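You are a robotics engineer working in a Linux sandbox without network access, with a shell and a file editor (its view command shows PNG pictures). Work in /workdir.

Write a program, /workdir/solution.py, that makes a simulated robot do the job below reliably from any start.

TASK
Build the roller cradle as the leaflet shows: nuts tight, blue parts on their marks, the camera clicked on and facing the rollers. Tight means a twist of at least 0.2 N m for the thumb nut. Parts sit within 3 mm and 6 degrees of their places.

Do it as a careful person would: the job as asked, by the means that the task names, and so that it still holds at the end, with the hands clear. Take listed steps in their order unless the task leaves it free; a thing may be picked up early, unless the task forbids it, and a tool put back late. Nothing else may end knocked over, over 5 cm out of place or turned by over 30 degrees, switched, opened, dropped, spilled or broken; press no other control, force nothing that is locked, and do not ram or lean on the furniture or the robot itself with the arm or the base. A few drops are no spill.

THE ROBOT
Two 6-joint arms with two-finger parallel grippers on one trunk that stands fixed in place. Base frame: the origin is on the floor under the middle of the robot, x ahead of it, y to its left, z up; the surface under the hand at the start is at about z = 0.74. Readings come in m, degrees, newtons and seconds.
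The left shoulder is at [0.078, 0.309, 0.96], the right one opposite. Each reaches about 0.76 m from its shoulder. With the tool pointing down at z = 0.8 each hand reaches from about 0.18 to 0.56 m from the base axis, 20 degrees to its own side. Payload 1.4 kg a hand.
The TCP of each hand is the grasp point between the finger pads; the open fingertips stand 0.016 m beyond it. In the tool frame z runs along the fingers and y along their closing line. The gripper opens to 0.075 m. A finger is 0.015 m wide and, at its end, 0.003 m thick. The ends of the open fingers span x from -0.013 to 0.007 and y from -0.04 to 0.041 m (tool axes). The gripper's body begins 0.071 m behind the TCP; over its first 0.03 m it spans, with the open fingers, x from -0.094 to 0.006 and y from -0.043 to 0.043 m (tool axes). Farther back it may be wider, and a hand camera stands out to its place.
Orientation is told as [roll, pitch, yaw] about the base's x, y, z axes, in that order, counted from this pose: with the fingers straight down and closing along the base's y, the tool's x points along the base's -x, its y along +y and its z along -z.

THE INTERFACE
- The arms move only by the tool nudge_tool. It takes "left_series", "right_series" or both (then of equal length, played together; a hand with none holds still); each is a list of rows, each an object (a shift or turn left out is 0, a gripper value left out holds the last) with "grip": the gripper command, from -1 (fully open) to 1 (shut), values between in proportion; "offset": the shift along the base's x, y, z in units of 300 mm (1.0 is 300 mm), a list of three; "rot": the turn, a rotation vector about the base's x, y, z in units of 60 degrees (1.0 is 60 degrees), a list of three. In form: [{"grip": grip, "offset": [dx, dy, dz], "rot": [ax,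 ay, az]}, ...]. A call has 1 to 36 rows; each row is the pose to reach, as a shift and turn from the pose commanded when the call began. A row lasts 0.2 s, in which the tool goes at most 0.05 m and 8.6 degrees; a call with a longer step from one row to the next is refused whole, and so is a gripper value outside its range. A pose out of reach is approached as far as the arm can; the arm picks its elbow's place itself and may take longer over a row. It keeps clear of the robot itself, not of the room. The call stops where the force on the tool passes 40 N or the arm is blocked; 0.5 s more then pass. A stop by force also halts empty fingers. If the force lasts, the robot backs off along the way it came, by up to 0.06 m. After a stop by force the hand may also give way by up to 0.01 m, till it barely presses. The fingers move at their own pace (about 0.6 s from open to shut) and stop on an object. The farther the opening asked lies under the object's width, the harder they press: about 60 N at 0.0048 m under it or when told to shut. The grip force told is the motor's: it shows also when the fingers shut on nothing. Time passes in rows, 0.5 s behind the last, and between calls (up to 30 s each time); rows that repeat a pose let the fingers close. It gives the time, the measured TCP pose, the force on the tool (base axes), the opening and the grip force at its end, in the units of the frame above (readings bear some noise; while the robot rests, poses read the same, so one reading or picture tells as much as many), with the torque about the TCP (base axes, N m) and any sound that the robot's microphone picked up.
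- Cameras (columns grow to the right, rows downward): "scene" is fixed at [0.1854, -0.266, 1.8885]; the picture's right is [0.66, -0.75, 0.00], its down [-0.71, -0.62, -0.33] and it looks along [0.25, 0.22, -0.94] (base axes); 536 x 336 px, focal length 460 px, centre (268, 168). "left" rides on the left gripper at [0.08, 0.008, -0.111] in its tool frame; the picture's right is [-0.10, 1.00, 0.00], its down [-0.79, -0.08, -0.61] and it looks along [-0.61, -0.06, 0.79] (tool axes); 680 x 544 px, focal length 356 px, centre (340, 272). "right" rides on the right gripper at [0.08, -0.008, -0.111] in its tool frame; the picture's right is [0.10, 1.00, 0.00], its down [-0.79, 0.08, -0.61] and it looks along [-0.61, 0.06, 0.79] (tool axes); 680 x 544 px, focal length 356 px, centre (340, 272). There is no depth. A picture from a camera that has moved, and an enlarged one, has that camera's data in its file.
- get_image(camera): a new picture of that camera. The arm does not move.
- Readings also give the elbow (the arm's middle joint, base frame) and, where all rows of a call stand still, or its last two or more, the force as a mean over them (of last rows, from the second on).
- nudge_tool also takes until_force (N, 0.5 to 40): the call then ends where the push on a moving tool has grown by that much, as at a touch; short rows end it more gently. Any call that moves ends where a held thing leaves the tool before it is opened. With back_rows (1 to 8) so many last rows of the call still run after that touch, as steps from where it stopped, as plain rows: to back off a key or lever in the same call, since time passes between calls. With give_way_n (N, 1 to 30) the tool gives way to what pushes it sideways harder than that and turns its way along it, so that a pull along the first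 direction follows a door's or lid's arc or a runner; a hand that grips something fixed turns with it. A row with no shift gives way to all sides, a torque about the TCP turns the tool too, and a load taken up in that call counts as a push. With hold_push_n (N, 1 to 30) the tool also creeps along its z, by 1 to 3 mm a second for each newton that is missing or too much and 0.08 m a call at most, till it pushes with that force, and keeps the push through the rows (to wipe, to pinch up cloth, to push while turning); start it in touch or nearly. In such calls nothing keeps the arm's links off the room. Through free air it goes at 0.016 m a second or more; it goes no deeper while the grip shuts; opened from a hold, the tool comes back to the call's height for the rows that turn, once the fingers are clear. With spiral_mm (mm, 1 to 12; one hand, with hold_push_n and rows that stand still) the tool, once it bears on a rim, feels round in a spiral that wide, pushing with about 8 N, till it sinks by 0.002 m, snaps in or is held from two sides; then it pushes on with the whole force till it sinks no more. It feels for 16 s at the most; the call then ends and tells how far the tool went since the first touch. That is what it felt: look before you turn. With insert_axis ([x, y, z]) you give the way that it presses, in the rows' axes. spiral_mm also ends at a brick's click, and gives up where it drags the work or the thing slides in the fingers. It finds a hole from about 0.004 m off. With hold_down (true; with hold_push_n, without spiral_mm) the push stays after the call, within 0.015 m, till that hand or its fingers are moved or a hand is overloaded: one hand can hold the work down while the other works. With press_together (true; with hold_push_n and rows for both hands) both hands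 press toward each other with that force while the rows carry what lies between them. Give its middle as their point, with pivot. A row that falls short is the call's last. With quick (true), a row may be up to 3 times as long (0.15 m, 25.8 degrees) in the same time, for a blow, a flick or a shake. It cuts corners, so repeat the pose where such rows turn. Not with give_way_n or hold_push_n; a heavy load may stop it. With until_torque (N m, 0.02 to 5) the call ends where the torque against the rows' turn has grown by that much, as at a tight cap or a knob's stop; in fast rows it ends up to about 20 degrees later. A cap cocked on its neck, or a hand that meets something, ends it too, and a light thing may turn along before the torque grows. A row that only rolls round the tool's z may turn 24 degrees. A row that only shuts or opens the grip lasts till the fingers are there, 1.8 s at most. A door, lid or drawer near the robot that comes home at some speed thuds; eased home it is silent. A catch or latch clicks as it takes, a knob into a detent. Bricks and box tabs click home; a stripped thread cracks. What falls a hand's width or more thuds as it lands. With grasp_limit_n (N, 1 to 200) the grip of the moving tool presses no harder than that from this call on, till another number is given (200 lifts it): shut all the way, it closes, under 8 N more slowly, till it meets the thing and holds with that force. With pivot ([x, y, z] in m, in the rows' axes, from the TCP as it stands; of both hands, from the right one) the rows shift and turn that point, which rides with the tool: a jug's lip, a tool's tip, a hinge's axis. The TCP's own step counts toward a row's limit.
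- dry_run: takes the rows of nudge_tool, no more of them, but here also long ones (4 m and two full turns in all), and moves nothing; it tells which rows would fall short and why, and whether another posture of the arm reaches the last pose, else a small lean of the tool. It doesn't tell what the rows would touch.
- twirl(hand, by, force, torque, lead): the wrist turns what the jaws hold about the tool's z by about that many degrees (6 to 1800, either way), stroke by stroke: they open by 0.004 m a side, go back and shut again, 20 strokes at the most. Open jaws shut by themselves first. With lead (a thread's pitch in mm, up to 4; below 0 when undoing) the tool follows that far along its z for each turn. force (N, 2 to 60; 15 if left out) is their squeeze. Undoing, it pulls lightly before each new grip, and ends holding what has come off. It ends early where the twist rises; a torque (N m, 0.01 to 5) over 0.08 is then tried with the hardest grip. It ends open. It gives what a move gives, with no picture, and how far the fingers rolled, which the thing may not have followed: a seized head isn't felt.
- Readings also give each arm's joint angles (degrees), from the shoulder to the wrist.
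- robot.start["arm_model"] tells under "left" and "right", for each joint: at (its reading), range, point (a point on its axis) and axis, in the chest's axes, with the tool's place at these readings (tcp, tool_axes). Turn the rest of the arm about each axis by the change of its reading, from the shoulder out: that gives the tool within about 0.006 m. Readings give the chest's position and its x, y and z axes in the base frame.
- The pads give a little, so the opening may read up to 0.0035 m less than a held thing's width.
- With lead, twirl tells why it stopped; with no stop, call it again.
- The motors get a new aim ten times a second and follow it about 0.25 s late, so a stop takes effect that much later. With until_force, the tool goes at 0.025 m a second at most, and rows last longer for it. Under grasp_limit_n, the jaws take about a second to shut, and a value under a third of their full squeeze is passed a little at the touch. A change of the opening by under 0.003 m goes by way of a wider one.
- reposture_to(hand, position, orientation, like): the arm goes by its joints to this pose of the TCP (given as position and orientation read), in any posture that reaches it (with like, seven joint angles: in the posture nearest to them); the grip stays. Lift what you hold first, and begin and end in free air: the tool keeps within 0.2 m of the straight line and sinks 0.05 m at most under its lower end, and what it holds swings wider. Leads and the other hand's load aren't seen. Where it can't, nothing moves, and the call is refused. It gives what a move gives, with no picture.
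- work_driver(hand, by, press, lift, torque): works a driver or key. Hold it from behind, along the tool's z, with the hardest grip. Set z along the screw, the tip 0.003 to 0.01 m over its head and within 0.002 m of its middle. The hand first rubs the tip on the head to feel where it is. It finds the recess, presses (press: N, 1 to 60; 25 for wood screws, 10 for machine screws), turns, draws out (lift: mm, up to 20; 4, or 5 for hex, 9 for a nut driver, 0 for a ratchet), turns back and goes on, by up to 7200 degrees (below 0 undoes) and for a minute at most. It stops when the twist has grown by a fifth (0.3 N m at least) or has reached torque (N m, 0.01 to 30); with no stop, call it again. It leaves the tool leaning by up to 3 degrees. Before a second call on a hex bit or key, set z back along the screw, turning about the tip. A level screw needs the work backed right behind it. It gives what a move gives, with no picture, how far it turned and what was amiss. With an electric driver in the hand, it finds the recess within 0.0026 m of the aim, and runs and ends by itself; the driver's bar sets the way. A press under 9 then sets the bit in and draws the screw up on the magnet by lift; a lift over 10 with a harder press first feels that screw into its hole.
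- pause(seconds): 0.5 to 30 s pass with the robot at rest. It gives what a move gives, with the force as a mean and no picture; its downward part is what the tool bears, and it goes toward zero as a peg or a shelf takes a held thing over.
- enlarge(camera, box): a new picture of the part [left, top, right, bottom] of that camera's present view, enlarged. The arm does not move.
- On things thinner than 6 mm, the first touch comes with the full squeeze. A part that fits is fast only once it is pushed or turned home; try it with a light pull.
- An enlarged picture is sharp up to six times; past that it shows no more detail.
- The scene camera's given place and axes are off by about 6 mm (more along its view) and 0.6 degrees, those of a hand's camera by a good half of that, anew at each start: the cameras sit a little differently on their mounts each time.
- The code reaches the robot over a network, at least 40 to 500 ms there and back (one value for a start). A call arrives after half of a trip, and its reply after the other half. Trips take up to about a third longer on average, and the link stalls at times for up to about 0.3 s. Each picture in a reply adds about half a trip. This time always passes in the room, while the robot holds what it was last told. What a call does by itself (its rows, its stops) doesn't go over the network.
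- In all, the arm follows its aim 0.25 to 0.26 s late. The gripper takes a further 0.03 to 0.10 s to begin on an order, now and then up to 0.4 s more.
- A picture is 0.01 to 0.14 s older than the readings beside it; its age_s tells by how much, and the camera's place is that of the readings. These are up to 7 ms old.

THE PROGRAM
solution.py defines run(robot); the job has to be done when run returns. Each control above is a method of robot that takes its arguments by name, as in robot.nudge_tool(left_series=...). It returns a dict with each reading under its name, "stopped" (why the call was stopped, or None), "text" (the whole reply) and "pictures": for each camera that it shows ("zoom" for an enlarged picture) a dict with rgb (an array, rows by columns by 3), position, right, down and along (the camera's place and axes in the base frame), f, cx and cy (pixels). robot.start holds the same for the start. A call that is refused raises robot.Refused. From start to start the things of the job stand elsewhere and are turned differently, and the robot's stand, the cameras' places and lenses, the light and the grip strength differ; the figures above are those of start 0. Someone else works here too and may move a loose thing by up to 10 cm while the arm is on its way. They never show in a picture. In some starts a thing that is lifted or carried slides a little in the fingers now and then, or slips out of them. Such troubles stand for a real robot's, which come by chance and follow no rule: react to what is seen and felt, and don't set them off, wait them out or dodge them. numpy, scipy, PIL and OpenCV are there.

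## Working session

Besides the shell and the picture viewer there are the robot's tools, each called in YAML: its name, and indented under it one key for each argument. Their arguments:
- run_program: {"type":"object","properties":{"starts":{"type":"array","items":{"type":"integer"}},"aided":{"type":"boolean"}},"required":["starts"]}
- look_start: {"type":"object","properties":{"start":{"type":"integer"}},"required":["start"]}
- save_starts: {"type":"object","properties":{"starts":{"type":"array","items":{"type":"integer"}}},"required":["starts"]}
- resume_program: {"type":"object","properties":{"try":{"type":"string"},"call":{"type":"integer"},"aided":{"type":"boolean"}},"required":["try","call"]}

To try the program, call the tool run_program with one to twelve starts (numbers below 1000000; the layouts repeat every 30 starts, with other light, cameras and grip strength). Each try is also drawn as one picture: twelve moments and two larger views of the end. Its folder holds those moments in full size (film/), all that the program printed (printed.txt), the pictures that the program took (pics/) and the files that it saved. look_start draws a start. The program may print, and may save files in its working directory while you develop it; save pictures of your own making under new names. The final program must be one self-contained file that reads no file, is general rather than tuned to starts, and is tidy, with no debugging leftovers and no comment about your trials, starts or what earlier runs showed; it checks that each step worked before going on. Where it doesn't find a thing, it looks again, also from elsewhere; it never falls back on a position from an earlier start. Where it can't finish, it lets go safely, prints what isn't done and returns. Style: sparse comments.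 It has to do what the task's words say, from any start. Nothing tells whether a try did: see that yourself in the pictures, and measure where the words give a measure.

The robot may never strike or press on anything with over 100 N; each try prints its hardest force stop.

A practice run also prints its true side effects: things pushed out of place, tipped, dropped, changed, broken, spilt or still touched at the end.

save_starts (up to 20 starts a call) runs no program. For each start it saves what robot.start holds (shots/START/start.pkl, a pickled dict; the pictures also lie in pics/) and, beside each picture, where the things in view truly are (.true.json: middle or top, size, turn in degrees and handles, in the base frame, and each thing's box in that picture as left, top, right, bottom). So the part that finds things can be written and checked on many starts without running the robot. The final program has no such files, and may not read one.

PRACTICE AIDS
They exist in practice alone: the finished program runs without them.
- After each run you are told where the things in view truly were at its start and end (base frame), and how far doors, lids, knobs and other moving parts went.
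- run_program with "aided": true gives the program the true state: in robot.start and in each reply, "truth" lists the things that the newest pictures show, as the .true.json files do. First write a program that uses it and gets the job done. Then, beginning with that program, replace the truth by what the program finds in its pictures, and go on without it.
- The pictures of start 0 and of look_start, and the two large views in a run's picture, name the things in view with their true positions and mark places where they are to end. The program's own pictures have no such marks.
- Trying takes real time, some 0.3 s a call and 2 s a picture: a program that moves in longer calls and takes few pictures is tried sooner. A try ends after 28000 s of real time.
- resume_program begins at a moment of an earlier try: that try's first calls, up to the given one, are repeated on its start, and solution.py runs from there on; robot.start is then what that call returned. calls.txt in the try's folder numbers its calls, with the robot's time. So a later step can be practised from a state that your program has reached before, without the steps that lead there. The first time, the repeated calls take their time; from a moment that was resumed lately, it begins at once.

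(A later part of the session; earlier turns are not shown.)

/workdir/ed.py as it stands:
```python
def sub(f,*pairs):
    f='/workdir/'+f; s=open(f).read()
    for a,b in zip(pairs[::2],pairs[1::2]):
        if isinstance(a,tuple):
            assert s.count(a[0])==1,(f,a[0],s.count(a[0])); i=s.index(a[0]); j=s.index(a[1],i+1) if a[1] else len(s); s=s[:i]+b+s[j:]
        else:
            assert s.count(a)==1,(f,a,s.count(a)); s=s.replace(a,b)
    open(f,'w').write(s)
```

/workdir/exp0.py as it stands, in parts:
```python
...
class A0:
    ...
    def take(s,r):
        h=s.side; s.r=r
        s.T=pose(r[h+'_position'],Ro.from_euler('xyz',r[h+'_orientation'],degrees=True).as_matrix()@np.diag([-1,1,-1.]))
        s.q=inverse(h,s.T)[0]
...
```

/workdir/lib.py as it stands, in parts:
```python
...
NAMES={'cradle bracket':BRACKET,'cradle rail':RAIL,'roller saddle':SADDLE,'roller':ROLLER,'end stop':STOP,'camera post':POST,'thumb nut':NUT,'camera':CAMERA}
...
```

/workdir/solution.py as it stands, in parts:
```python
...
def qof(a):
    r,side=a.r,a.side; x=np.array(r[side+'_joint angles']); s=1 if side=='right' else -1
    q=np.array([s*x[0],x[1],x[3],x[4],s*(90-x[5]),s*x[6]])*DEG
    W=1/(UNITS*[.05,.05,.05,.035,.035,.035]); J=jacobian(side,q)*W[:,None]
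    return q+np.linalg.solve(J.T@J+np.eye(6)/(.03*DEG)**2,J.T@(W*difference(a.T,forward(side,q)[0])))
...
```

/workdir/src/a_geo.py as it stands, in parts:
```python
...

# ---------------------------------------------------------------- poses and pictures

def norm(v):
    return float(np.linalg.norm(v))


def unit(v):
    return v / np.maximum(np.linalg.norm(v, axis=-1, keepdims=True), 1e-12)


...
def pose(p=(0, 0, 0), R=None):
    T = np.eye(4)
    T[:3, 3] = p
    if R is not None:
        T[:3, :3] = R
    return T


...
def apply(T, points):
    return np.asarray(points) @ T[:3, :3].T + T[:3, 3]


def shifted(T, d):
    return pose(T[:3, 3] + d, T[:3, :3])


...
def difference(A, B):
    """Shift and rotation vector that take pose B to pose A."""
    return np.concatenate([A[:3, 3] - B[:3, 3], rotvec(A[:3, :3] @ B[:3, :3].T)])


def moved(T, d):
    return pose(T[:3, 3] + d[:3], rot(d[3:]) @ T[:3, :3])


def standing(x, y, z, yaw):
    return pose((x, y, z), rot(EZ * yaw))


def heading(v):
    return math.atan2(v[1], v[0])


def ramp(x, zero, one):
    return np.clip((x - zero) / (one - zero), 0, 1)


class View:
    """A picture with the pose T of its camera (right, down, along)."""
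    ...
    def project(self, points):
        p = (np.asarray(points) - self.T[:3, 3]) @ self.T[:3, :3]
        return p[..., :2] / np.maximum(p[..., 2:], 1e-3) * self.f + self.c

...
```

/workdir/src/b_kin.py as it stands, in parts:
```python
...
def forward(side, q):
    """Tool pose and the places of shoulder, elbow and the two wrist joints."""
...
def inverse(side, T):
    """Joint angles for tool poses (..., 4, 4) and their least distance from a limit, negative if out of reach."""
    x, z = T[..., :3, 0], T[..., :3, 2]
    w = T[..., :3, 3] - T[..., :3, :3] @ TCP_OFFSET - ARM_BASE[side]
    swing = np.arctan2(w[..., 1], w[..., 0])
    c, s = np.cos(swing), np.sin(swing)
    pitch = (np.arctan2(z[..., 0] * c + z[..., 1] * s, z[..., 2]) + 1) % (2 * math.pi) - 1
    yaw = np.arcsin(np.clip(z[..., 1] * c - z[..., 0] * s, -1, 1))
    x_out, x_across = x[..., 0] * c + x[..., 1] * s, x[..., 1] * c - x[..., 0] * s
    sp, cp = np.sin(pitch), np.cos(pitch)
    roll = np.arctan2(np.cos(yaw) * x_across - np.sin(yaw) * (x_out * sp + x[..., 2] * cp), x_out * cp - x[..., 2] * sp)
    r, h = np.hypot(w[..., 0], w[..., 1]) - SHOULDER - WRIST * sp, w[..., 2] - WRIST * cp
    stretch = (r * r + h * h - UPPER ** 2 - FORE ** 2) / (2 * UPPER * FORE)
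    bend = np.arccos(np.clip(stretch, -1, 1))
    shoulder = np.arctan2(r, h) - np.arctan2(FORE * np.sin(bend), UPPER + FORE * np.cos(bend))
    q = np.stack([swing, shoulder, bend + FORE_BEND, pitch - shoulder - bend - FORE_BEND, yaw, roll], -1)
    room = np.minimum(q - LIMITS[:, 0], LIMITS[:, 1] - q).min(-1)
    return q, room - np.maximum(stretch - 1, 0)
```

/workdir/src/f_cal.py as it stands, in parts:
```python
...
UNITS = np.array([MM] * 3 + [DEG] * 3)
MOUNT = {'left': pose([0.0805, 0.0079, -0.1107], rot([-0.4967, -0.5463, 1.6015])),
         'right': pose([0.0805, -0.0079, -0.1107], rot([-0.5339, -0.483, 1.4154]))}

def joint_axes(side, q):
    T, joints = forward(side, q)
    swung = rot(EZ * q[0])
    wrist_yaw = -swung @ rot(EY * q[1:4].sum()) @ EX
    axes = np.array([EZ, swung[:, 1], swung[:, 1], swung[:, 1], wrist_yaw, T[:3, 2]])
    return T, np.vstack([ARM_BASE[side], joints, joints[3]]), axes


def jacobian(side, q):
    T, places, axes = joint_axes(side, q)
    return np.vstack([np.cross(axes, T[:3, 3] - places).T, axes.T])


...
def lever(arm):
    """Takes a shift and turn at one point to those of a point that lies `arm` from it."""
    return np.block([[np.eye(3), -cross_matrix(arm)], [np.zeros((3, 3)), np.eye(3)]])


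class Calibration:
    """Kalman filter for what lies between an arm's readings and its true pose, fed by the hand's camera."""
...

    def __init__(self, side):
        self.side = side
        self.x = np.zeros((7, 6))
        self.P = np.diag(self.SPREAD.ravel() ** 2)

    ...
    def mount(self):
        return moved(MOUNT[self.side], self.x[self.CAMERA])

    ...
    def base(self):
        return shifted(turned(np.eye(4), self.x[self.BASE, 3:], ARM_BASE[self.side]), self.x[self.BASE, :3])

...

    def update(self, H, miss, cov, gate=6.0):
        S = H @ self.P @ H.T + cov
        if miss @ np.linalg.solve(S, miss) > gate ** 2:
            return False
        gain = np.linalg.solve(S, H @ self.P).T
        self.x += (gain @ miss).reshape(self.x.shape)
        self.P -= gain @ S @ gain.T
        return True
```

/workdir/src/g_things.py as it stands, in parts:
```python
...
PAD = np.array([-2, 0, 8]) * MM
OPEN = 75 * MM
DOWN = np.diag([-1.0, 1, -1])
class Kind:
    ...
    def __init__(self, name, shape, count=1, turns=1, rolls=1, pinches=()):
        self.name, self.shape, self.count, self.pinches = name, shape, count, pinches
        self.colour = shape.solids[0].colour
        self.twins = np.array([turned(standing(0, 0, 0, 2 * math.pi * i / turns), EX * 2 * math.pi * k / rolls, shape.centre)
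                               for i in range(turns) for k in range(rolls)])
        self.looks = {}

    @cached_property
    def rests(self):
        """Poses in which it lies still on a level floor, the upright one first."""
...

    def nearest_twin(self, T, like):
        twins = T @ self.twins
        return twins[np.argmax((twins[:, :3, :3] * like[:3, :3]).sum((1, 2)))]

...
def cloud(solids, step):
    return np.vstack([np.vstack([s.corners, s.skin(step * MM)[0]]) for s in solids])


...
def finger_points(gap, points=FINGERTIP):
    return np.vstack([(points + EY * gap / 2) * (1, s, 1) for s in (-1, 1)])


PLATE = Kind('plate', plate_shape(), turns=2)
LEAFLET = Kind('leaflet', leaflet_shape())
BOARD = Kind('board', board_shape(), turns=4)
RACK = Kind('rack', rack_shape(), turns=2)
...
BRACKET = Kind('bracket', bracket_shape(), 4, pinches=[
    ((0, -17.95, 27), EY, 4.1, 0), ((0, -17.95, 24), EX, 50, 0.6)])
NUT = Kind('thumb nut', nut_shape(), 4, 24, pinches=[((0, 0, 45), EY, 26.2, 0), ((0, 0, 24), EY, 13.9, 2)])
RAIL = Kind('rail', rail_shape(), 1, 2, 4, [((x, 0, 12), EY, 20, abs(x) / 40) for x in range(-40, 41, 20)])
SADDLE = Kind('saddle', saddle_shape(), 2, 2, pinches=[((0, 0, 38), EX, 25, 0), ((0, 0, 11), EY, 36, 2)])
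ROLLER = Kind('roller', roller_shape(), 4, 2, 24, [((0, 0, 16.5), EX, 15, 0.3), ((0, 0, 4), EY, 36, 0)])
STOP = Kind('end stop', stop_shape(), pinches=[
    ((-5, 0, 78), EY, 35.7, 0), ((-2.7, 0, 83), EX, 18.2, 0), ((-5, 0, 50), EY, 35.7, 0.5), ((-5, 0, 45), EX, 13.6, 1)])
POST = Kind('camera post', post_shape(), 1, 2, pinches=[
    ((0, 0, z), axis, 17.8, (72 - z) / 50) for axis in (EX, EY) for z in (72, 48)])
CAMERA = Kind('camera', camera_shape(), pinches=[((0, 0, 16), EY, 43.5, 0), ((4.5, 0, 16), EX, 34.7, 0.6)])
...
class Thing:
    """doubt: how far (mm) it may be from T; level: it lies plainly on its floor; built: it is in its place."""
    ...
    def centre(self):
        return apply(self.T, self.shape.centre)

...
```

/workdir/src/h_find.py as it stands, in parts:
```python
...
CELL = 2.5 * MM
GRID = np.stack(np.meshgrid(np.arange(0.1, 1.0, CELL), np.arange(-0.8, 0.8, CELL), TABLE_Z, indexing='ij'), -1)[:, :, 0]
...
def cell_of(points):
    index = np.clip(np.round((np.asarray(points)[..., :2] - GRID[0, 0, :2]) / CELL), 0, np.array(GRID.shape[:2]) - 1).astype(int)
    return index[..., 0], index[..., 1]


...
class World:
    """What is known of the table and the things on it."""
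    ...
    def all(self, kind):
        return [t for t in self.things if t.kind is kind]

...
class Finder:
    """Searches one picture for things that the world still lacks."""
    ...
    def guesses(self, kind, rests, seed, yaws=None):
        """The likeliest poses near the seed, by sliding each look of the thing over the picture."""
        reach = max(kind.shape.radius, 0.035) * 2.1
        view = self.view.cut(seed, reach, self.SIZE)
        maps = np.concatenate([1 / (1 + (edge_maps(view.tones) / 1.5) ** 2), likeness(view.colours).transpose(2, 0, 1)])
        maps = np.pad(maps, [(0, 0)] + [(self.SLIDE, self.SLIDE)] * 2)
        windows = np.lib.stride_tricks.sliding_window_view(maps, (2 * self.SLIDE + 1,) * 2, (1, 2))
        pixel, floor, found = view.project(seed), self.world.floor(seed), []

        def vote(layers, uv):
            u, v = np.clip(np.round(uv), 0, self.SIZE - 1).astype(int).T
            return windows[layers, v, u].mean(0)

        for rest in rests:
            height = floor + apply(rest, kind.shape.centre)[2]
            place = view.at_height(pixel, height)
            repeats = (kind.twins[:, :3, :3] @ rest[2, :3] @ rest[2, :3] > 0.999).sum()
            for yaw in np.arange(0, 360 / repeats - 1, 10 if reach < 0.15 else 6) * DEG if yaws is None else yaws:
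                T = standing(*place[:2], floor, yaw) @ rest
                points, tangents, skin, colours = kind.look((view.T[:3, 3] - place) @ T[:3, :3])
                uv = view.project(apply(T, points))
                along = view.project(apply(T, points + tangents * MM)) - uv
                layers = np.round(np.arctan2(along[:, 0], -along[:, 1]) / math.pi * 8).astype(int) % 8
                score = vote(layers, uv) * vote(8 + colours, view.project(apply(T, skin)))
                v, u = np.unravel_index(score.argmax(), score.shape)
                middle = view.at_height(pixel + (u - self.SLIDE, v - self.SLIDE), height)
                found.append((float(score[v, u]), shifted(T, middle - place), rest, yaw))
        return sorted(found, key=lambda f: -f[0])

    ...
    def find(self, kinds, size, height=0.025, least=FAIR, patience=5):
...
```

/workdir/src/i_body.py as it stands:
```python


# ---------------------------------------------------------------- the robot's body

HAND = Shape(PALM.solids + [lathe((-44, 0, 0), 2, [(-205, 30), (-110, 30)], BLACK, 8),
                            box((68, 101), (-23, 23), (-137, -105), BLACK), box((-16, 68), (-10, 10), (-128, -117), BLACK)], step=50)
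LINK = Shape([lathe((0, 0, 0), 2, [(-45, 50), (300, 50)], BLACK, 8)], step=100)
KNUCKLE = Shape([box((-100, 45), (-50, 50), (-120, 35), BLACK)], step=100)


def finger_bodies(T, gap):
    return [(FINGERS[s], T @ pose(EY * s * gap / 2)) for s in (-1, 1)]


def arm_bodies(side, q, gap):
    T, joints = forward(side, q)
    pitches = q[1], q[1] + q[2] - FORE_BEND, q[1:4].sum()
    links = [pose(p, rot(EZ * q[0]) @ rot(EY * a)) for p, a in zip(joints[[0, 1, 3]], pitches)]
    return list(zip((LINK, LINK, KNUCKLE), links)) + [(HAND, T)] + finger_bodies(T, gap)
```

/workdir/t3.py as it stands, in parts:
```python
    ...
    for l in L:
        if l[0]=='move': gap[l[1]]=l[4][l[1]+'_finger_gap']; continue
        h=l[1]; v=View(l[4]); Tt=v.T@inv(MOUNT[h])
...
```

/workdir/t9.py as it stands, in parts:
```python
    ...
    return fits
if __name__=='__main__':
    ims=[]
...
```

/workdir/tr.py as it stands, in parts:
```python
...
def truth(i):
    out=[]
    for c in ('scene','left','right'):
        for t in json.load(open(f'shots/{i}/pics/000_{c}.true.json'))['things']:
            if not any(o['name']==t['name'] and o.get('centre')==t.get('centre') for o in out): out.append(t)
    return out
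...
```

```bash
cd /workdir && python - <<'E'
from ed import sub
sub('src/f_cal.py',("MOUNT = {","\n\ndef joint_axes"),"","def __init__(self, side):\n        self.side = side","def __init__(self, side, mount):\n        self.side, self.told_mount = side, mount","moved(MOUNT[self.side], ","moved(self.told_mount, ",
("    def update(",None),'''    def doubt(self, H):
        return np.linalg.cholesky(H @ self.P @ H.T)

    def learn(self, H, x, cov):
        """Takes over what a fit found, given in units of the doubt."""
        gain = np.linalg.solve(self.doubt(H), H @ self.P).T
        self.x = self.x + (gain @ x).reshape(self.x.shape)
        self.P = self.P - gain @ (np.eye(len(x)) - cov) @ gain.T
''')
E
cat >> lib.py <<'E'
MOUNT={'left':pose([0.0805,0.0079,-0.1107],rot([-0.4967,-0.5463,1.6015])),'right':pose([0.0805,-0.0079,-0.1107],rot([-0.5339,-0.483,1.4154]))}
E
cat >> src/i_body.py <<'E'


class Relief:
    """The heights of things, seen from above."""

    def __init__(self, bodies):
        corners = np.vstack([apply(T, shape.corners) for shape, T in bodies] + [GRID[150, 320]] * (not bodies))[:, :2]
        self.low = corners.min(0) - 0.09
        self.heights = np.full(((corners.max(0) + 0.09 - self.low) / MM // 4 * 4).astype(int), TABLE_Z, np.float32)
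        self.grown = {}
        for shape, T in bodies:
            for solid in shape.solids:
                self.add(solid, T)

    def add(self, solid, T):
        corners = (apply(T, solid.corners)[:, :2] - self.low) / MM
        (i, j), (k, m) = corners.min(0).astype(int), corners.max(0).astype(int) + 1
        normals = solid.planes[:, :3] @ T[:3, :3].T
        xy = (np.moveaxis(np.mgrid[i:k, j:m], 0, -1) + 0.5) * MM + self.low
        offsets = xy @ normals[:, :2].T + solid.planes[:, 3] - normals @ T[:3, 3]
        up = normals[:, 2] > 0.05
        top = (-offsets[..., up] / normals[up, 2]).min(-1)
        inside = (offsets + top[..., None] * normals[:, 2]).max(-1) < 0.2 * MM
        self.heights[i:k, j:m] = np.maximum(self.heights[i:k, j:m], np.where(inside, top, 0))

    def under(self, points, margin):
        """The greatest height within `margin` mm of each point."""
        step = 1 if margin < 4 else 2 if margin < 14 else 4
        if margin not in self.grown:
            coarse = cv2.dilate(self.heights, np.ones((step, step)), anchor=(0, 0))[::step, ::step]
            disc = cv2.getStructuringElement(cv2.MORPH_ELLIPSE, (2 * int(margin / step) + 1,) * 2)
            self.grown[margin] = cv2.dilate(coarse, disc)
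        grown = self.grown[margin]
        index = ((points[..., :2] - self.low) / (step * MM)).astype(int)
        return grown[index[..., 0].clip(0, grown.shape[0] - 1), index[..., 1].clip(0, grown.shape[1] - 1)]

    def spares(self, poses, points, margin, headroom=None):
        placed = points @ poses[:, :3, :3].transpose(0, 2, 1) + poses[:, None, :3, 3]
        return (placed[..., 2] - self.under(placed, margin)).min(1) > (margin if headroom is None else headroom) * MM

    def admits(self, poses, gap, extra=0):
        """For which tool poses the hand keeps off everything, with `extra` mm to spare."""
        ok = np.ones(len(poses), bool)
        for points, margin, headroom in ((finger_points(gap), 1 + extra, 1.5 + max(extra - 5, 0)), (HAND_POINTS, 7 + extra, None),
                                         (finger_points(gap, FINGER_ROOT), 3 + extra, None), (WRIST_POINTS, 48 + extra, None)):
            ok[ok] = self.spares(poses[ok], points, margin, headroom)
        return ok


FINGER_ROOT = cloud(FINGERS[1].solids[1:], 11)
HAND_POINTS = cloud(HAND.solids, 18)
WRIST_POINTS = np.array([(-44, 0, -170), (-44, 0, -240)]) * MM
E
cat > src/j_arm.py <<'E'


# ---------------------------------------------------------------- moving a soft arm

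STIFFNESS = np.array([80, 80, 80, 10, 10, 10])
FRICTION = np.array([0.2, 0.65, 0.6, 0.33, 0.4, 0.45]) * DEG
JOINT_SETS = np.array(list(itertools.product((0, 1), repeat=6))[1:])


class Trouble(Exception):
    """A step did not go as planned."""


def orientation_of(T):
    R = T[:3, :3] @ DOWN
    return [math.degrees(a) for a in (math.atan2(R[2, 1], R[2, 2]), -math.asin(R[2, 0]), math.atan2(R[1, 0], R[0, 0]))]


class Arm:
    def __init__(self, robot, side):
        self.robot, self.side, self.sign = robot, side, 1 if side == 'left' else -1
        self.home = np.array([75 * self.sign, -8, 100, 80, 0, 30 * self.sign]) * DEG
        self.q = self.read(robot.start)
        self.aim, self.play_side, self.opening = self.q, np.zeros(6), OPEN
        self.cal = Calibration(side, inv(forward(side, self.q)[0]) @ View(robot.start['pictures'][side]).T)
        self.kicks = np.array([FRICTION, FRICTION]) * 1.1
        self.held, self.hold = None, None
        self.anchor()

    def read(self, reply):
        """Takes in the readings and gives the joint angles that agree best with them."""
        side, s = self.side, self.sign
        self.gap, self.torque = reply[side + '_finger_gap'], np.array(reply[side + '_ft_torque'])
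        a, (roll, pitch, yaw) = reply[side + '_joint angles'], np.array(reply[side + '_orientation']) * DEG
        q = np.array([-s * a[0], a[1], a[3], a[4], s * (a[5] - 90), -s * a[6]]) * DEG
        T = pose(reply[side + '_position'], rot(EZ * yaw) @ rot(EY * pitch) @ rot(EX * roll) @ DOWN)
        J = jacobian(side, q) / UNITS[:, None]
        return q + np.linalg.solve(J.T @ J + np.eye(6) * 2 / DEG ** 2, J.T @ (difference(T, forward(side, q)[0]) / UNITS))

    def note(self, reply):
        q = self.read(reply)
        self.play_side = np.clip(self.play_side + (q - self.q) / (0.2 * DEG), -1, 1)
        self.q, self.text = q, reply['text']

    def anchor(self):
        """Makes the commanded pose the present one, so that it is known again."""
        T = forward(self.side, self.q)[0]
        self.aim = self.q
        try:
            self.note(self.robot.reposture_to(hand=self.side, position=T[:3, 3].tolist(), orientation=orientation_of(T)))
        except self.robot.Refused:
            pass

    @property
    def state(self):
        return self.q, self.play_side, self.aim - self.q

    @property
    def tool(self):
        return self.cal.tool(*self.state)

    @property
    def carried(self):
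        return self.tool @ self.hold

    def bodies(self):
        return arm_bodies(self.side, self.q + self.cal.x[Calibration.ZERO], self.gap)

    def send(self, aims, opening=None, **options):
        """Commands the joint angles row by row; gives the reason if the robot stopped short."""
        self.opening = self.opening if opening is None else float(np.clip(opening, 0, OPEN))
        longest = np.array([0.047, 8.1 * DEG]) * (3 if options.get('quick') else 1)
        path, todo = [(self.aim, forward(self.side, self.aim)[0])], [np.clip(q, *LIMITS.T) for q in aims][::-1]
        while todo:
            T = forward(self.side, todo[-1])[0]
            excess = (np.linalg.norm(difference(T, path[-1][1]).reshape(2, 3), axis=1) / longest).max()
            if excess > 1:
                todo.append(path[-1][0] + (todo[-1] - path[-1][0]) / math.ceil(excess * 1.05))
            else:
                path.append((todo.pop(), T))
        for k in range(1, len(path), 36):
            steps = [difference(T, path[k - 1][1]) for _, T in path[k:k + 36]]
            rows = [{'offset': (d[:3] / 0.3).tolist(), 'rot': (d[3:] / (60 * DEG)).tolist(), 'grip': 1 - 2 * self.opening / OPEN}
                    for d in steps]
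            reply = self.robot.nudge_tool(**{self.side + '_series': rows}, **options)
            self.note(reply)
            self.aim = path[k + len(rows) - 1][0]
            stopped = reply['stopped'] or 'out of reach' * ('out of reach' in reply['text'])
            if stopped:
                self.anchor()
                return stopped

    def move(self, aims, opening=None, **options):
        stopped = self.send(aims, opening, **options)
        if stopped:
            raise Trouble(stopped)

    def grip(self, opening, **options):
        self.send([self.aim], opening, **options)

    def pushing(self, q, force, point=None):
        """The aim at which the arm, standing at q, presses with this force through a point of the tool's frame."""
        arm = np.zeros(3) if point is None else forward(self.side, q)[0][:3, :3] @ point
        return q + (lever(arm) @ jacobian(self.side, q))[:3].T @ force / STIFFNESS

    def resting(self, q):
        return self.pushing(q, EZ * self.held.kind.weight, apply(self.hold, self.held.shape.centre)) if self.held else q

    def led(self, path):
        """Aims that lead the joints along the path against their friction."""
        steps = np.diff([self.q] + list(path), axis=0)
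        return [self.resting(q) + FRICTION * np.clip(d * len(path) / (0.4 * DEG), -1, 1) for q, d in zip(path, steps)]

    def glide(self, path, opening=None):
        aims = self.led(path)
        self.move(aims + [aims[-1], self.resting(path[-1])], opening)

    def joints(self, T):
        if self.cal.room(T)[1] < 0:
            raise Trouble('a place is out of reach')
        return self.cal.joints(T)

    def line(self, T, step=12, start=None):
        start = self.tool if start is None else start
        way = difference(T, start)
        n = int(np.abs(way / UNITS * (1, 1, 1, 2, 2, 2)).max() / step) + 1
        return [self.joints(moved(start, way * (k + 1) / n)) for k in range(n)]

    def above(self, T, height):
        """Joint angles with the tool that far over T; the shoulder lifts it where a straight lift is out of reach."""
        straight = next((h for h in np.linspace(height, 0, 9) if self.cal.room(shifted(T, EZ * h))[0][2] > 28 * DEG
                         and self.cal.room(shifted(T, EZ * h))[1] > 2 * DEG), 0)
        q = self.joints(shifted(T, EZ * straight))
        q[1] -= (height - straight) / norm((T[:3, 3] - ARM_BASE[self.side])[:2])
        return q

    def rise(self, height, opening=None, step=12):
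        T, n = self.tool, int(height / (step * MM)) + 1
        self.glide([self.above(T, height * (k + 1) / n) for k in range(n)], opening)

    def miss(self, T, point, allowed):
        """The error at a point of the tool's frame and how the joints change it, in units of what is allowed."""
        tool = self.tool
        scale = lever(tool[:3, :3] @ point) / (np.array(allowed) * UNITS)[:, None]
        return scale @ difference(T, tool), scale @ jacobian(self.side, self.q)

    def settle(self, T, allowed=(0.8, 0.8, 1, 1, 1, 1), point=PAD, tries=8):
        """Taps single joints over their friction till the tool is within so many mm and degrees of T."""
        for _ in range(tries):
            miss, J = self.miss(T, point, allowed)
            if np.abs(miss).max() < 1:
                return True
            Js = J * JOINT_SETS[:, None]
            steps = np.linalg.solve(Js.transpose(0, 2, 1) @ Js + np.eye(6) / (3 * DEG) ** 2, (miss @ Js)[..., None])[..., 0]
            step = steps[np.argmin(((steps @ J.T - miss) ** 2).sum(1) + ((Js * 0.025 * DEG) ** 2).sum((1, 2)))]
            if np.abs(step).max() > 0.9 * DEG:
                self.glide([self.q + step])
                continue
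            before, which = self.q, ((step > 0).astype(int), range(6))
            rest = self.resting(before + step)
            self.move([rest + np.sign(step) * self.kicks[which] + 0.5 * step, rest])
            self.kicks[which] += 0.7 * np.clip(np.sign(step) * (before + step - self.q), -0.15 * DEG, 0.2 * DEG)
            self.kicks = np.clip(self.kicks, 0.4 * FRICTION, 2.2 * FRICTION)
        return np.abs(self.miss(T, point, allowed)[0]).max() < 1

    def picture(self, point=None, zoom=1):
        view = View(self.robot.start['pictures'][self.side])
        if zoom > 1:
            view.T = self.tool @ self.cal.mount
            size = np.array(view.rgb.shape[1::-1])
            corner = np.clip(view.project(point) - size / zoom / 2, 0, size - size / zoom).astype(int)
            box = corner.tolist() + (corner + size / zoom).astype(int).tolist()
            view = View(self.robot.enlarge(camera=self.side, box=box)['pictures']['zoom'])
        else:
            view = View(self.robot.get_image(camera=self.side)['pictures'][self.side])
        view.T = self.tool @ self.cal.mount
        return view
E
cat > src/k_plan.py <<'E'


# ---------------------------------------------------------------- planning grasps and ways

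# room beside each open finger, further margin (mm), cost
ROOMINESS = [(3.5, 0, 2.5), (5, 2, 0.8), (8, 5, 0)]
REGRASP = 3.5


def lean_of(T):
    return np.arctan2(-T[..., 2, 0], -T[..., 2, 2])


def strain(arm, poses):
    """The cost of holding the tool at these poses; infinite if out of reach."""
    q, room = arm.cal.room(poses)
    cost = 2 * ramp(room, 12 * DEG, 3 * DEG) + 2 * ramp(q[..., 2], 52 * DEG, 28 * DEG) + 2 * ramp(np.abs(q[..., 4]), 45 * DEG, 80 * DEG)
    return np.where((room > 3 * DEG) & (q[..., 2] > 27 * DEG) & (np.abs(q[..., 0]) < 95 * DEG), cost, np.inf)


class Stance:
    """A thing at one pose, and what each of its grasps costs there for each arm."""

    def __init__(self, arms, kind, T, relief, lift=0.02, care=1.0):
        grasps, widths, costs = kind.grasps
        self.kind, self.T = kind, T
        poses = (T @ kind.twins)[:, None] @ grasps
        twin, grasp = np.nonzero((np.abs(poses[..., 2, 1]) < 0.26) & (np.abs(lean_of(poses) - 8 * DEG) < 66 * DEG))
        poses = poses[twin, grasp]
        cost = care * (np.array([np.maximum(strain(arm, poses), strain(arm, pose(EZ * lift) @ poses)) for arm in arms])
                       + ((lean_of(poses) - 15 * DEG) / (35 * DEG)) ** 2 + 8 * np.abs(poses[:, 2, 1]) + costs[grasp] / 2)
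        level = np.full(len(poses), -1)
        own, centred = kind.relief(T)
        for width in np.unique(widths):
            i = np.flatnonzero((widths[grasp] == width) & np.isfinite(cost).any(0))
            i = i[own.spares(centred @ poses[i], finger_points(width + 7 * MM), 1) & own.spares(centred @ poses[i], HAND_POINTS, 5)]
            for k, (spare, extra, _) in enumerate(ROOMINESS):
                i = i[relief.admits(poses[i], width + 2 * spare * MM, extra)]
                level[i] = k
        table = np.full((len(arms), len(kind.twins), len(grasps)), np.inf)
        table[:, twin, grasp] = cost + np.array([r[2] for r in ROOMINESS] + [np.inf])[level]
        self.levels = np.zeros(table.shape[1:], int)
        self.levels[twin, grasp] = level
        self.costs, self.twins = table.min(1), table.argmin(1)

    def chosen(self, a, g):
        """The thing's pose as this arm's grasp takes it, and the opening of the fingers."""
        twin = self.twins[a, g]
        return self.T @ self.kind.twins[twin], self.kind.grasps[1][g] + 2 * ROOMINESS[self.levels[twin, g]][0] * MM


class Carry:
    """One taking up and setting down."""

    def __init__(self, arms, source, target):
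        total = source.costs + target.costs
        a, g = np.unravel_index(total.argmin(), total.shape)
        self.arm, self.cost, self.target = arms[a], total[a, g], target
        self.grasp, self.width = source.kind.grasps[0][g], source.kind.grasps[1][g]
        (self.start, self.opening), (self.end, self.release) = source.chosen(a, g), target.chosen(a, g)


def free_spots(world, relief, count=9):
    free = world.table & (relief.under(GRID, 4) < TABLE_Z + MM) & cv2.morphologyEx(world.bare, cv2.MORPH_CLOSE, np.ones((21, 21)))
    room = cv2.distanceTransform(free, cv2.DIST_L2, 5) * CELL
    merit = np.minimum(room, 0.075) - 0.03 * np.abs(GRID[..., 1]) - 0.1 * np.abs(GRID[..., 0] - 0.38)
    merit[(room < 0.04) | (GRID[..., 0] > 0.56) | (np.abs(GRID[..., 1]) > 0.52) | (cv2.erode(world.table, np.ones((45, 45))) == 0)] = -1
    spots = []
    while len(spots) < count and merit.max() > 0:
        spots.append(GRID[np.unravel_index(merit.argmax(), merit.shape)])
        merit[np.linalg.norm(GRID - spots[-1], axis=-1) < 0.09] = -1
    return spots


def stopovers(world, arms, kind, relief, rests):
    """Stances on free places of the table."""
    stances = []
    for spot, rest in itertools.product(free_spots(world, relief), rests):
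        for yaw in np.arange(0, 360 / kind.repeats(rest) - 1, 30) * DEG:
            T = standing(*spot, yaw) @ rest
            skin = apply(T, kind.shape.skin[0])
            if relief.under(skin, 12).max() < TABLE_Z + MM and world.table[cell_of(skin)].all():
                stances.append(Stance(arms, kind, T, relief))
    return stances


def plan_carry(world, arms, thing, goal, lift, ignored=()):
    """The next carry on the cheapest way to the goal, and whether it is the last; with no goal, one to a free place."""
    kind, relief = thing.kind, Relief(world.bodies(thing, *ignored))
    source = Stance(arms, kind, thing.T, relief)
    lying = max(kind.rests, key=lambda rest: ((thing.T @ kind.twins)[:, 2, :3] @ rest[2, :3]).max())
    if goal is None:
        stops = stopovers(world, arms, kind, Relief(world.bodies()), [kind.rests[0], lying])
        carries = [Carry(arms, source, stop) for stop in stops if norm(stop.T[:3, 3] - thing.centre) > 0.12]
        return min(carries, key=lambda c: c.cost, default=None), False
    target = Stance(arms, kind, goal, relief, lift, 1.5)
    direct = Carry(arms, source, target)
    least = source.costs.min() + target.costs.min()
    if direct.cost <= least + REGRASP:
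        return direct, True
    stops = stopovers(world, arms, kind, relief, kind.rests[:1] if lying is kind.rests[0] else kind.rests)
    if not stops:
        return direct, True
    costs, onward = np.array([s.costs for s in stops]), target.costs
    for _ in range(3):
        remaining = (costs + onward).min((1, 2)) + REGRASP
        onward = np.minimum(onward, (costs + remaining[:, None, None]).min(0))
    totals = (costs + source.costs).min((1, 2)) + remaining
    return (direct, True) if direct.cost <= totals.min() else (Carry(arms, source, stops[totals.argmin()]), False)


def plan_way(arm, relief, goal, opening):
    """Joint angles of a way to the goal that keeps the hand and its load off everything."""
    ends = np.array([arm.cal.tool(q)[:3, 3] for q in (arm.q, goal)])

    def clear(a, b):
        n = int(np.abs((b - a) * (1, 1, 1, 0.5, 0.5, 0.3)).max() / (1.5 * DEG)) + 2
        poses = np.array([arm.cal.tool(q) for q in np.linspace(a, b, n)])
        away = np.linalg.norm(poses[:, None, :3, 3] - ends, axis=2).min(1)
        for near, far, extra in ((0.01, 0.04, 0), (0.04, 0.09, 5), (0.09, 9, 17)):
            some = poses[(away > near) & (away <= far)]
            if not all(relief.admits(some, gap, extra).all() for gap in {arm.gap, opening or arm.gap}):
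                return False
            if arm.held and not relief.spares(some @ arm.hold, arm.held.shape.skin[0], 3 + extra).all():
                return False
        return True

    def lifted(q, k):
        up = q - np.array([0, 9, 0, 0, 0, 0]) * k * DEG
        folded = up + np.array([0, -6, 9, 0, 0, 0]) * k * DEG * ramp(q[2], 110 * DEG, 60 * DEG)
        return [np.clip(v, *(LIMITS.T * 0.97)) for v in (q + (up - q) / max(k, 1), folded)] * (k > 0)

    for i, k in sorted(itertools.product(range(5), repeat=2), key=sum):
        way = [arm.q] + lifted(arm.q, i)[i < 2:] + lifted(goal, k)[k < 2:][::-1] + [goal]
        if all(clear(a, b) for a, b in zip(way, way[1:])):
            return way[1:]
    raise Trouble('no free way for the hand')


def plan_view(arm, relief, point, distance, roll=0):
    """Joint angles from which the hand's camera looks steeply down on the point, clear of the fingers."""
    sight = arm.cal.mount[:3, 3] + distance * rot(EY * -21 * DEG)[:, 2]
    out = heading(point - ARM_BASE[arm.side])
    turns = [rot(EZ * out) @ rot(EY * -tip * DEG) @ rot(EZ * yaw * DEG) @ rot(EY * back * DEG) @ DOWN
             for tip in range(0, 61, 6) for yaw in range(-100, 101, 20) for back in (0, 15)]
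    poses = np.array([pose(point - R @ sight, R) for R in turns])
    cost = (strain(arm, poses) + 5 * (poses[:, 2, :3] @ unit(sight - arm.cal.mount[:3, 3]))
            + np.abs(arm.cal.room(poses)[0][:, 5] - roll * DEG) / (40 * DEG))
    cost[~relief.admits(poses, OPEN, 17)] = np.inf
    return arm.cal.joints(poses[cost.argmin()]) if np.isfinite(cost.min()) else None
E
python - <<'E'
from ed import sub
sub('src/g_things.py',"        self.looks = {}\n","        self.weight = sum(s.hull.volume * (20e3 if s.colour == METAL else 10e3) for s in shape.solids)\n        self.looks, self.reliefs = {}, {}\n",
"    def nearest_twin(",'''    def repeats(self, rest):
        return (self.twins[:, :3, :3] @ rest[2, :3] @ rest[2, :3] > 0.999).sum()

    def relief(self, T):
        """The thing's own relief as it lies, and the transform from the base frame into that relief."""
        level = T[:3, 0] if abs(T[2, 0]) < 0.7 else T[:3, 1]
        centred = inv(standing(T[0, 3], T[1, 3], T[2, 3] - 1, heading(level)))
        key = tuple(np.round(T[2, :3] * 30))
        if key not in self.reliefs:
            self.reliefs[key] = Relief([(self.shape, centred @ T)])
        return self.reliefs[key], centred

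    def nearest_twin(''')
sub('src/h_find.py',"            repeats = (kind.twins[:, :3, :3] @ rest[2, :3] @ rest[2, :3] > 0.999).sum()\n","","360 / repeats","360 / kind.repeats(rest)")
E
cat >> src/g_things.py <<'E'


class Place:
    """Where a part belongs (mm, degrees) on its base; it begins to engage `entry` mm above that."""

    def __init__(self, kind, x, y, z, yaw, entry, base=None):
        self.kind, self.local, self.entry, self.base = kind, standing(x * MM, y * MM, z * MM, yaw * DEG), entry * MM, base
        self.thing = None

    def goal(self, plate):
        return (self.base.thing if self.base else plate).T @ self.local


def leaflet_steps():
    corners = [(a, b) for b in (1, -1) for a in (-1, 1)]
    saddles = [Place(SADDLE, x, 0, 0.5, 0, 19.5) for x in (-42, 42)]
    post = Place(POST, 138, 0, 0.5, 0, 19.5)
    return [[Place(BRACKET, a * 95, b * 30.4, 0, 90 - 90 * b, 17) for a, b in corners],
            [Place(NUT, a * 108, b * 36.4, 4.1, 0, 13) for a, b in corners],
            [Place(RAIL, 0, 0, 0, 0, 40)],
            saddles,
            [Place(ROLLER, 0, b * 23.1, 48.4, 0, 8, saddle) for saddle in saddles for b in (1, -1)],
            [Place(STOP, -138, 0, 0.5, 0, 19.5), post],
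            [Place(CAMERA, 0, 0, 88, 180, 8, post)]]
E
cat > t13.py <<'E'
# offline planner check on true layouts
from lib import *
from tr import truth,start
class Rb:
    Refused=Exception
    def reposture_to(s,**k): raise Exception()
def world(i):
    r=Rb(); r.start=start(i); arms=[Arm(r,'left'),Arm(r,'right')]; w=World()
    v=View(r.start['pictures']['scene']); v.rgb=cv2.resize(v.rgb,None,fx=2,fy=2); v.f*=2; v.c=(v.c+.5)*2-.5
    f=Finder(w,v,sum([a.bodies() for a in arms],[])); f.find([PLATE],.11,.012,.2); f.find([LEAFLET],.2,.11,.2); f.find([BOARD],.08,.012,.3,2); w.bare[:]=1
    R=[]
    for t in truth(i):
        k=NAMES[t['name']]; T=standing(0,0,0,t['yaw']*DEG+(k is CAMERA)*math.pi)
        if k is NUT and t['tilt']>20: T=T@k.rests[1 if t['tilt']<150 else 2]
        T=shifted(T,np.array(t['centre'])-apply(T,k.shape.centre)); w.things.append(Thing(k,T))
        if k is ROLLER: R.append(T)
    if len(R)==4: w.things.append(Thing(RACK,pose(np.mean([T[:3,3] for T in R],0)-EZ*.03,R[0][:3,:3])))
    return w,arms
if __name__=='__main__':
  for i in [int(a) for a in sys.argv[1:]] or range(30):
    w,arms=world(i); t0=time.time(); out=[]
    if not w.all(PLATE): print(i,'no plate'); continue
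    pl=w.all(PLATE)[0]; pl.T=PLATE.nearest_twin(pl.T,standing(0,0,0,-math.pi/2)); pl.T=standing(*pl.T[:2,3],PLATE_TOP,heading(pl.T[:,0]))
    for step in leaflet_steps():
        for p in step:
            g=p.goal(pl); c=[t for t in w.all(p.kind) if not t.built]
            if c:
                t=min(c,key=lambda t:t.centre[1]*-np.sign(g[1,3])); s=''
                for n in range(4):
                    cy,last=plan_carry(w,arms,t,g,p.entry+.012)
                    if not np.isfinite(cy.cost): s+='X(%s d%.2f)'%('src' if np.isfinite(cy.target.costs.min()) else 'goal',min(norm((t.centre-b)[:2]) for b in ARM_BASE.values())); break
                    s+=cy.arm.side[0].upper()+'%d'%cy.cost
                    if last: break
                    t.T=cy.end
                out.append(p.kind.name.split()[-1][:2]+s)
            else: t=Thing(p.kind,g); w.things.append(t)
            t.T=g; t.built=True; p.thing=t
    print(i,'%.2f %.0fs'%(pl.T[0,3],time.time()-t0),' '.join(out))
E
timeout 570 python t13.py
```

```text
0 no plate
1 0.55 11s brL2 brR0 brL0L1 brR0R0 nuL1 nuR0 nuL0 raR1 saL3 saR1 roX(src d0.55) roR0R1 roR0R1 roR0 stL0 poR0
2 no plate
3 no plate
4 0.44 2s brL0 brR0 brL1 brR0 nuL0 nuR0 nuX(src d0.47) raR0 saL0 saL2 roR2 roR0 roR0 roR0 stL0 poR0
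5 0.39 2s brL0 brR0 brL1 brR0 nuL0 nuL0 nuL0 raL0 saL0 saL0 roX(src d0.53) roR0 roR0 roR0 stL0 poR0
6 0.46 1s brL0 brR0 brL0 brR0 nuL0 nuR1 nuL0 raR0 saL0 saL1 roR2 roR0 roR0 roR0 stL0 poR0
7 0.45 5s brL0 brR3 brL0 brR0 nuL0 nuL0 nuL0 raL0 saL0 saL0 roR0L0 roR1 roR0 roR0 stL0 poR0
8 0.50 6s brL0 brR3 brL1L0 brR0 nuL0 nuR0 nuL0 raR0 saR0 saL2 roR1L2 roR2 roR2 roR0 stL0 poR0
9 no plate
10 no plate
11 0.55 9s brL0 brX(goal d0.47) brL0 brR2 nuL0 nuR1 nuL0 raR4 saX(src d0.62) saL2 roR0L2 roR0L1 roR0L2 roR5 stL0 poR1
12 0.56 14s brL0 brR1 brL1L0 brR0 nuL3 nuL1 nuL0 raL3 saL0 saL1 roR0L2 roR0L1 roR0L3 roR1L3 stL0 poR0
13 0.46 6s brR0 brR0 brL0R0 brL0R0 nuR0 nuL0R0 nuL0 raR0 saR0 saL0R0 roX(src d0.60) roX(src d0.55) roR0 roR0 stL0R0 poR0
14 0.49 3s brL0 brR0 brL0L0 brX(src d0.64) nuL0 nuR0 nuL0 raR0 saR0 saL0R0 roR4 roR0 roR1 roX(src d0.56) stL0 poR4
15 0.51 7s brL0 brR0 brL0 brR3 nuL0 nuR0 nuL0 raX(src d0.63) saL5 saL2 roR0L2 roR4 roR0R3 roX(src d0.55) stL0 poR0
16 no plate
17 no plate
18 0.48 4s brX(src d0.71) brR0 brL1R0 brL0R0 nuR0 nuX(src d0.41) nuL0 raR0 saR0 saR2 roR0 roR0 roR0 roR0 stL0 poR0
19 0.45 2s brL0 brR0 brX(goal d0.24) brR0 nuL0 nuR0 nuL0 raL0 saL0 saL1 roX(src d0.55) roR3 roR1 roR0 stL0 poR0
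20 0.54 8s brL1 brR0 brX(src d0.68) brR0 nuL0 nuR1 nuL0 raL5 saL1 saX(src d0.72) roX(src d0.59) roX(src d0.54) roR0L2 roR0R1 stL0 poR0
21 0.50 11s brL1 brX(src d0.70) brL1 brL1R0 nuL0 nuL1 nuL0 raL0 saL0 saL4 roX(src d0.54) roR0L0 roR0L1 roR5 stL0 poR0
22 0.45 5s brL0 brR0 brL0 brR0 nuL0 nuL0 nuL0 raL0 saL0 saL1 roR0L0 roR0 roR1 roR0 stL0 poR0
23 no plate
24 0.51 7s brR0 brR2 brR2 brR1R0 nuL0L3 nuL1R0 nuL0 raR0 saR0 saL0R0 roR2 roR0 roR0 roR0 stL2 poR0
25 no plate
26 no plate
27 0.55 10s brL2 brX(src d0.74) brL2 brR2 nuL3 nuR7 nuL0 raR5 saL1 saL2 roR0L2 roR0L1 roX(src d0.57) roR1R3 stL1 poR0
28 0.46 3s brR0 brR0R0 brR0R0 brX(src d0.70) nuL0 nuR0 nuL0 raR0 saR0 saL2 roX(src d0.53) roR0 roR0 roR0 stL0 poR0
29 0.50 4s brL0 brR0 brL0 brR0 nuL0 nuR5 nuL1 raR0 saR5 saL2 roX(src d0.62) roX(src d0.57) roR3 roR0 stL2 poR0
```

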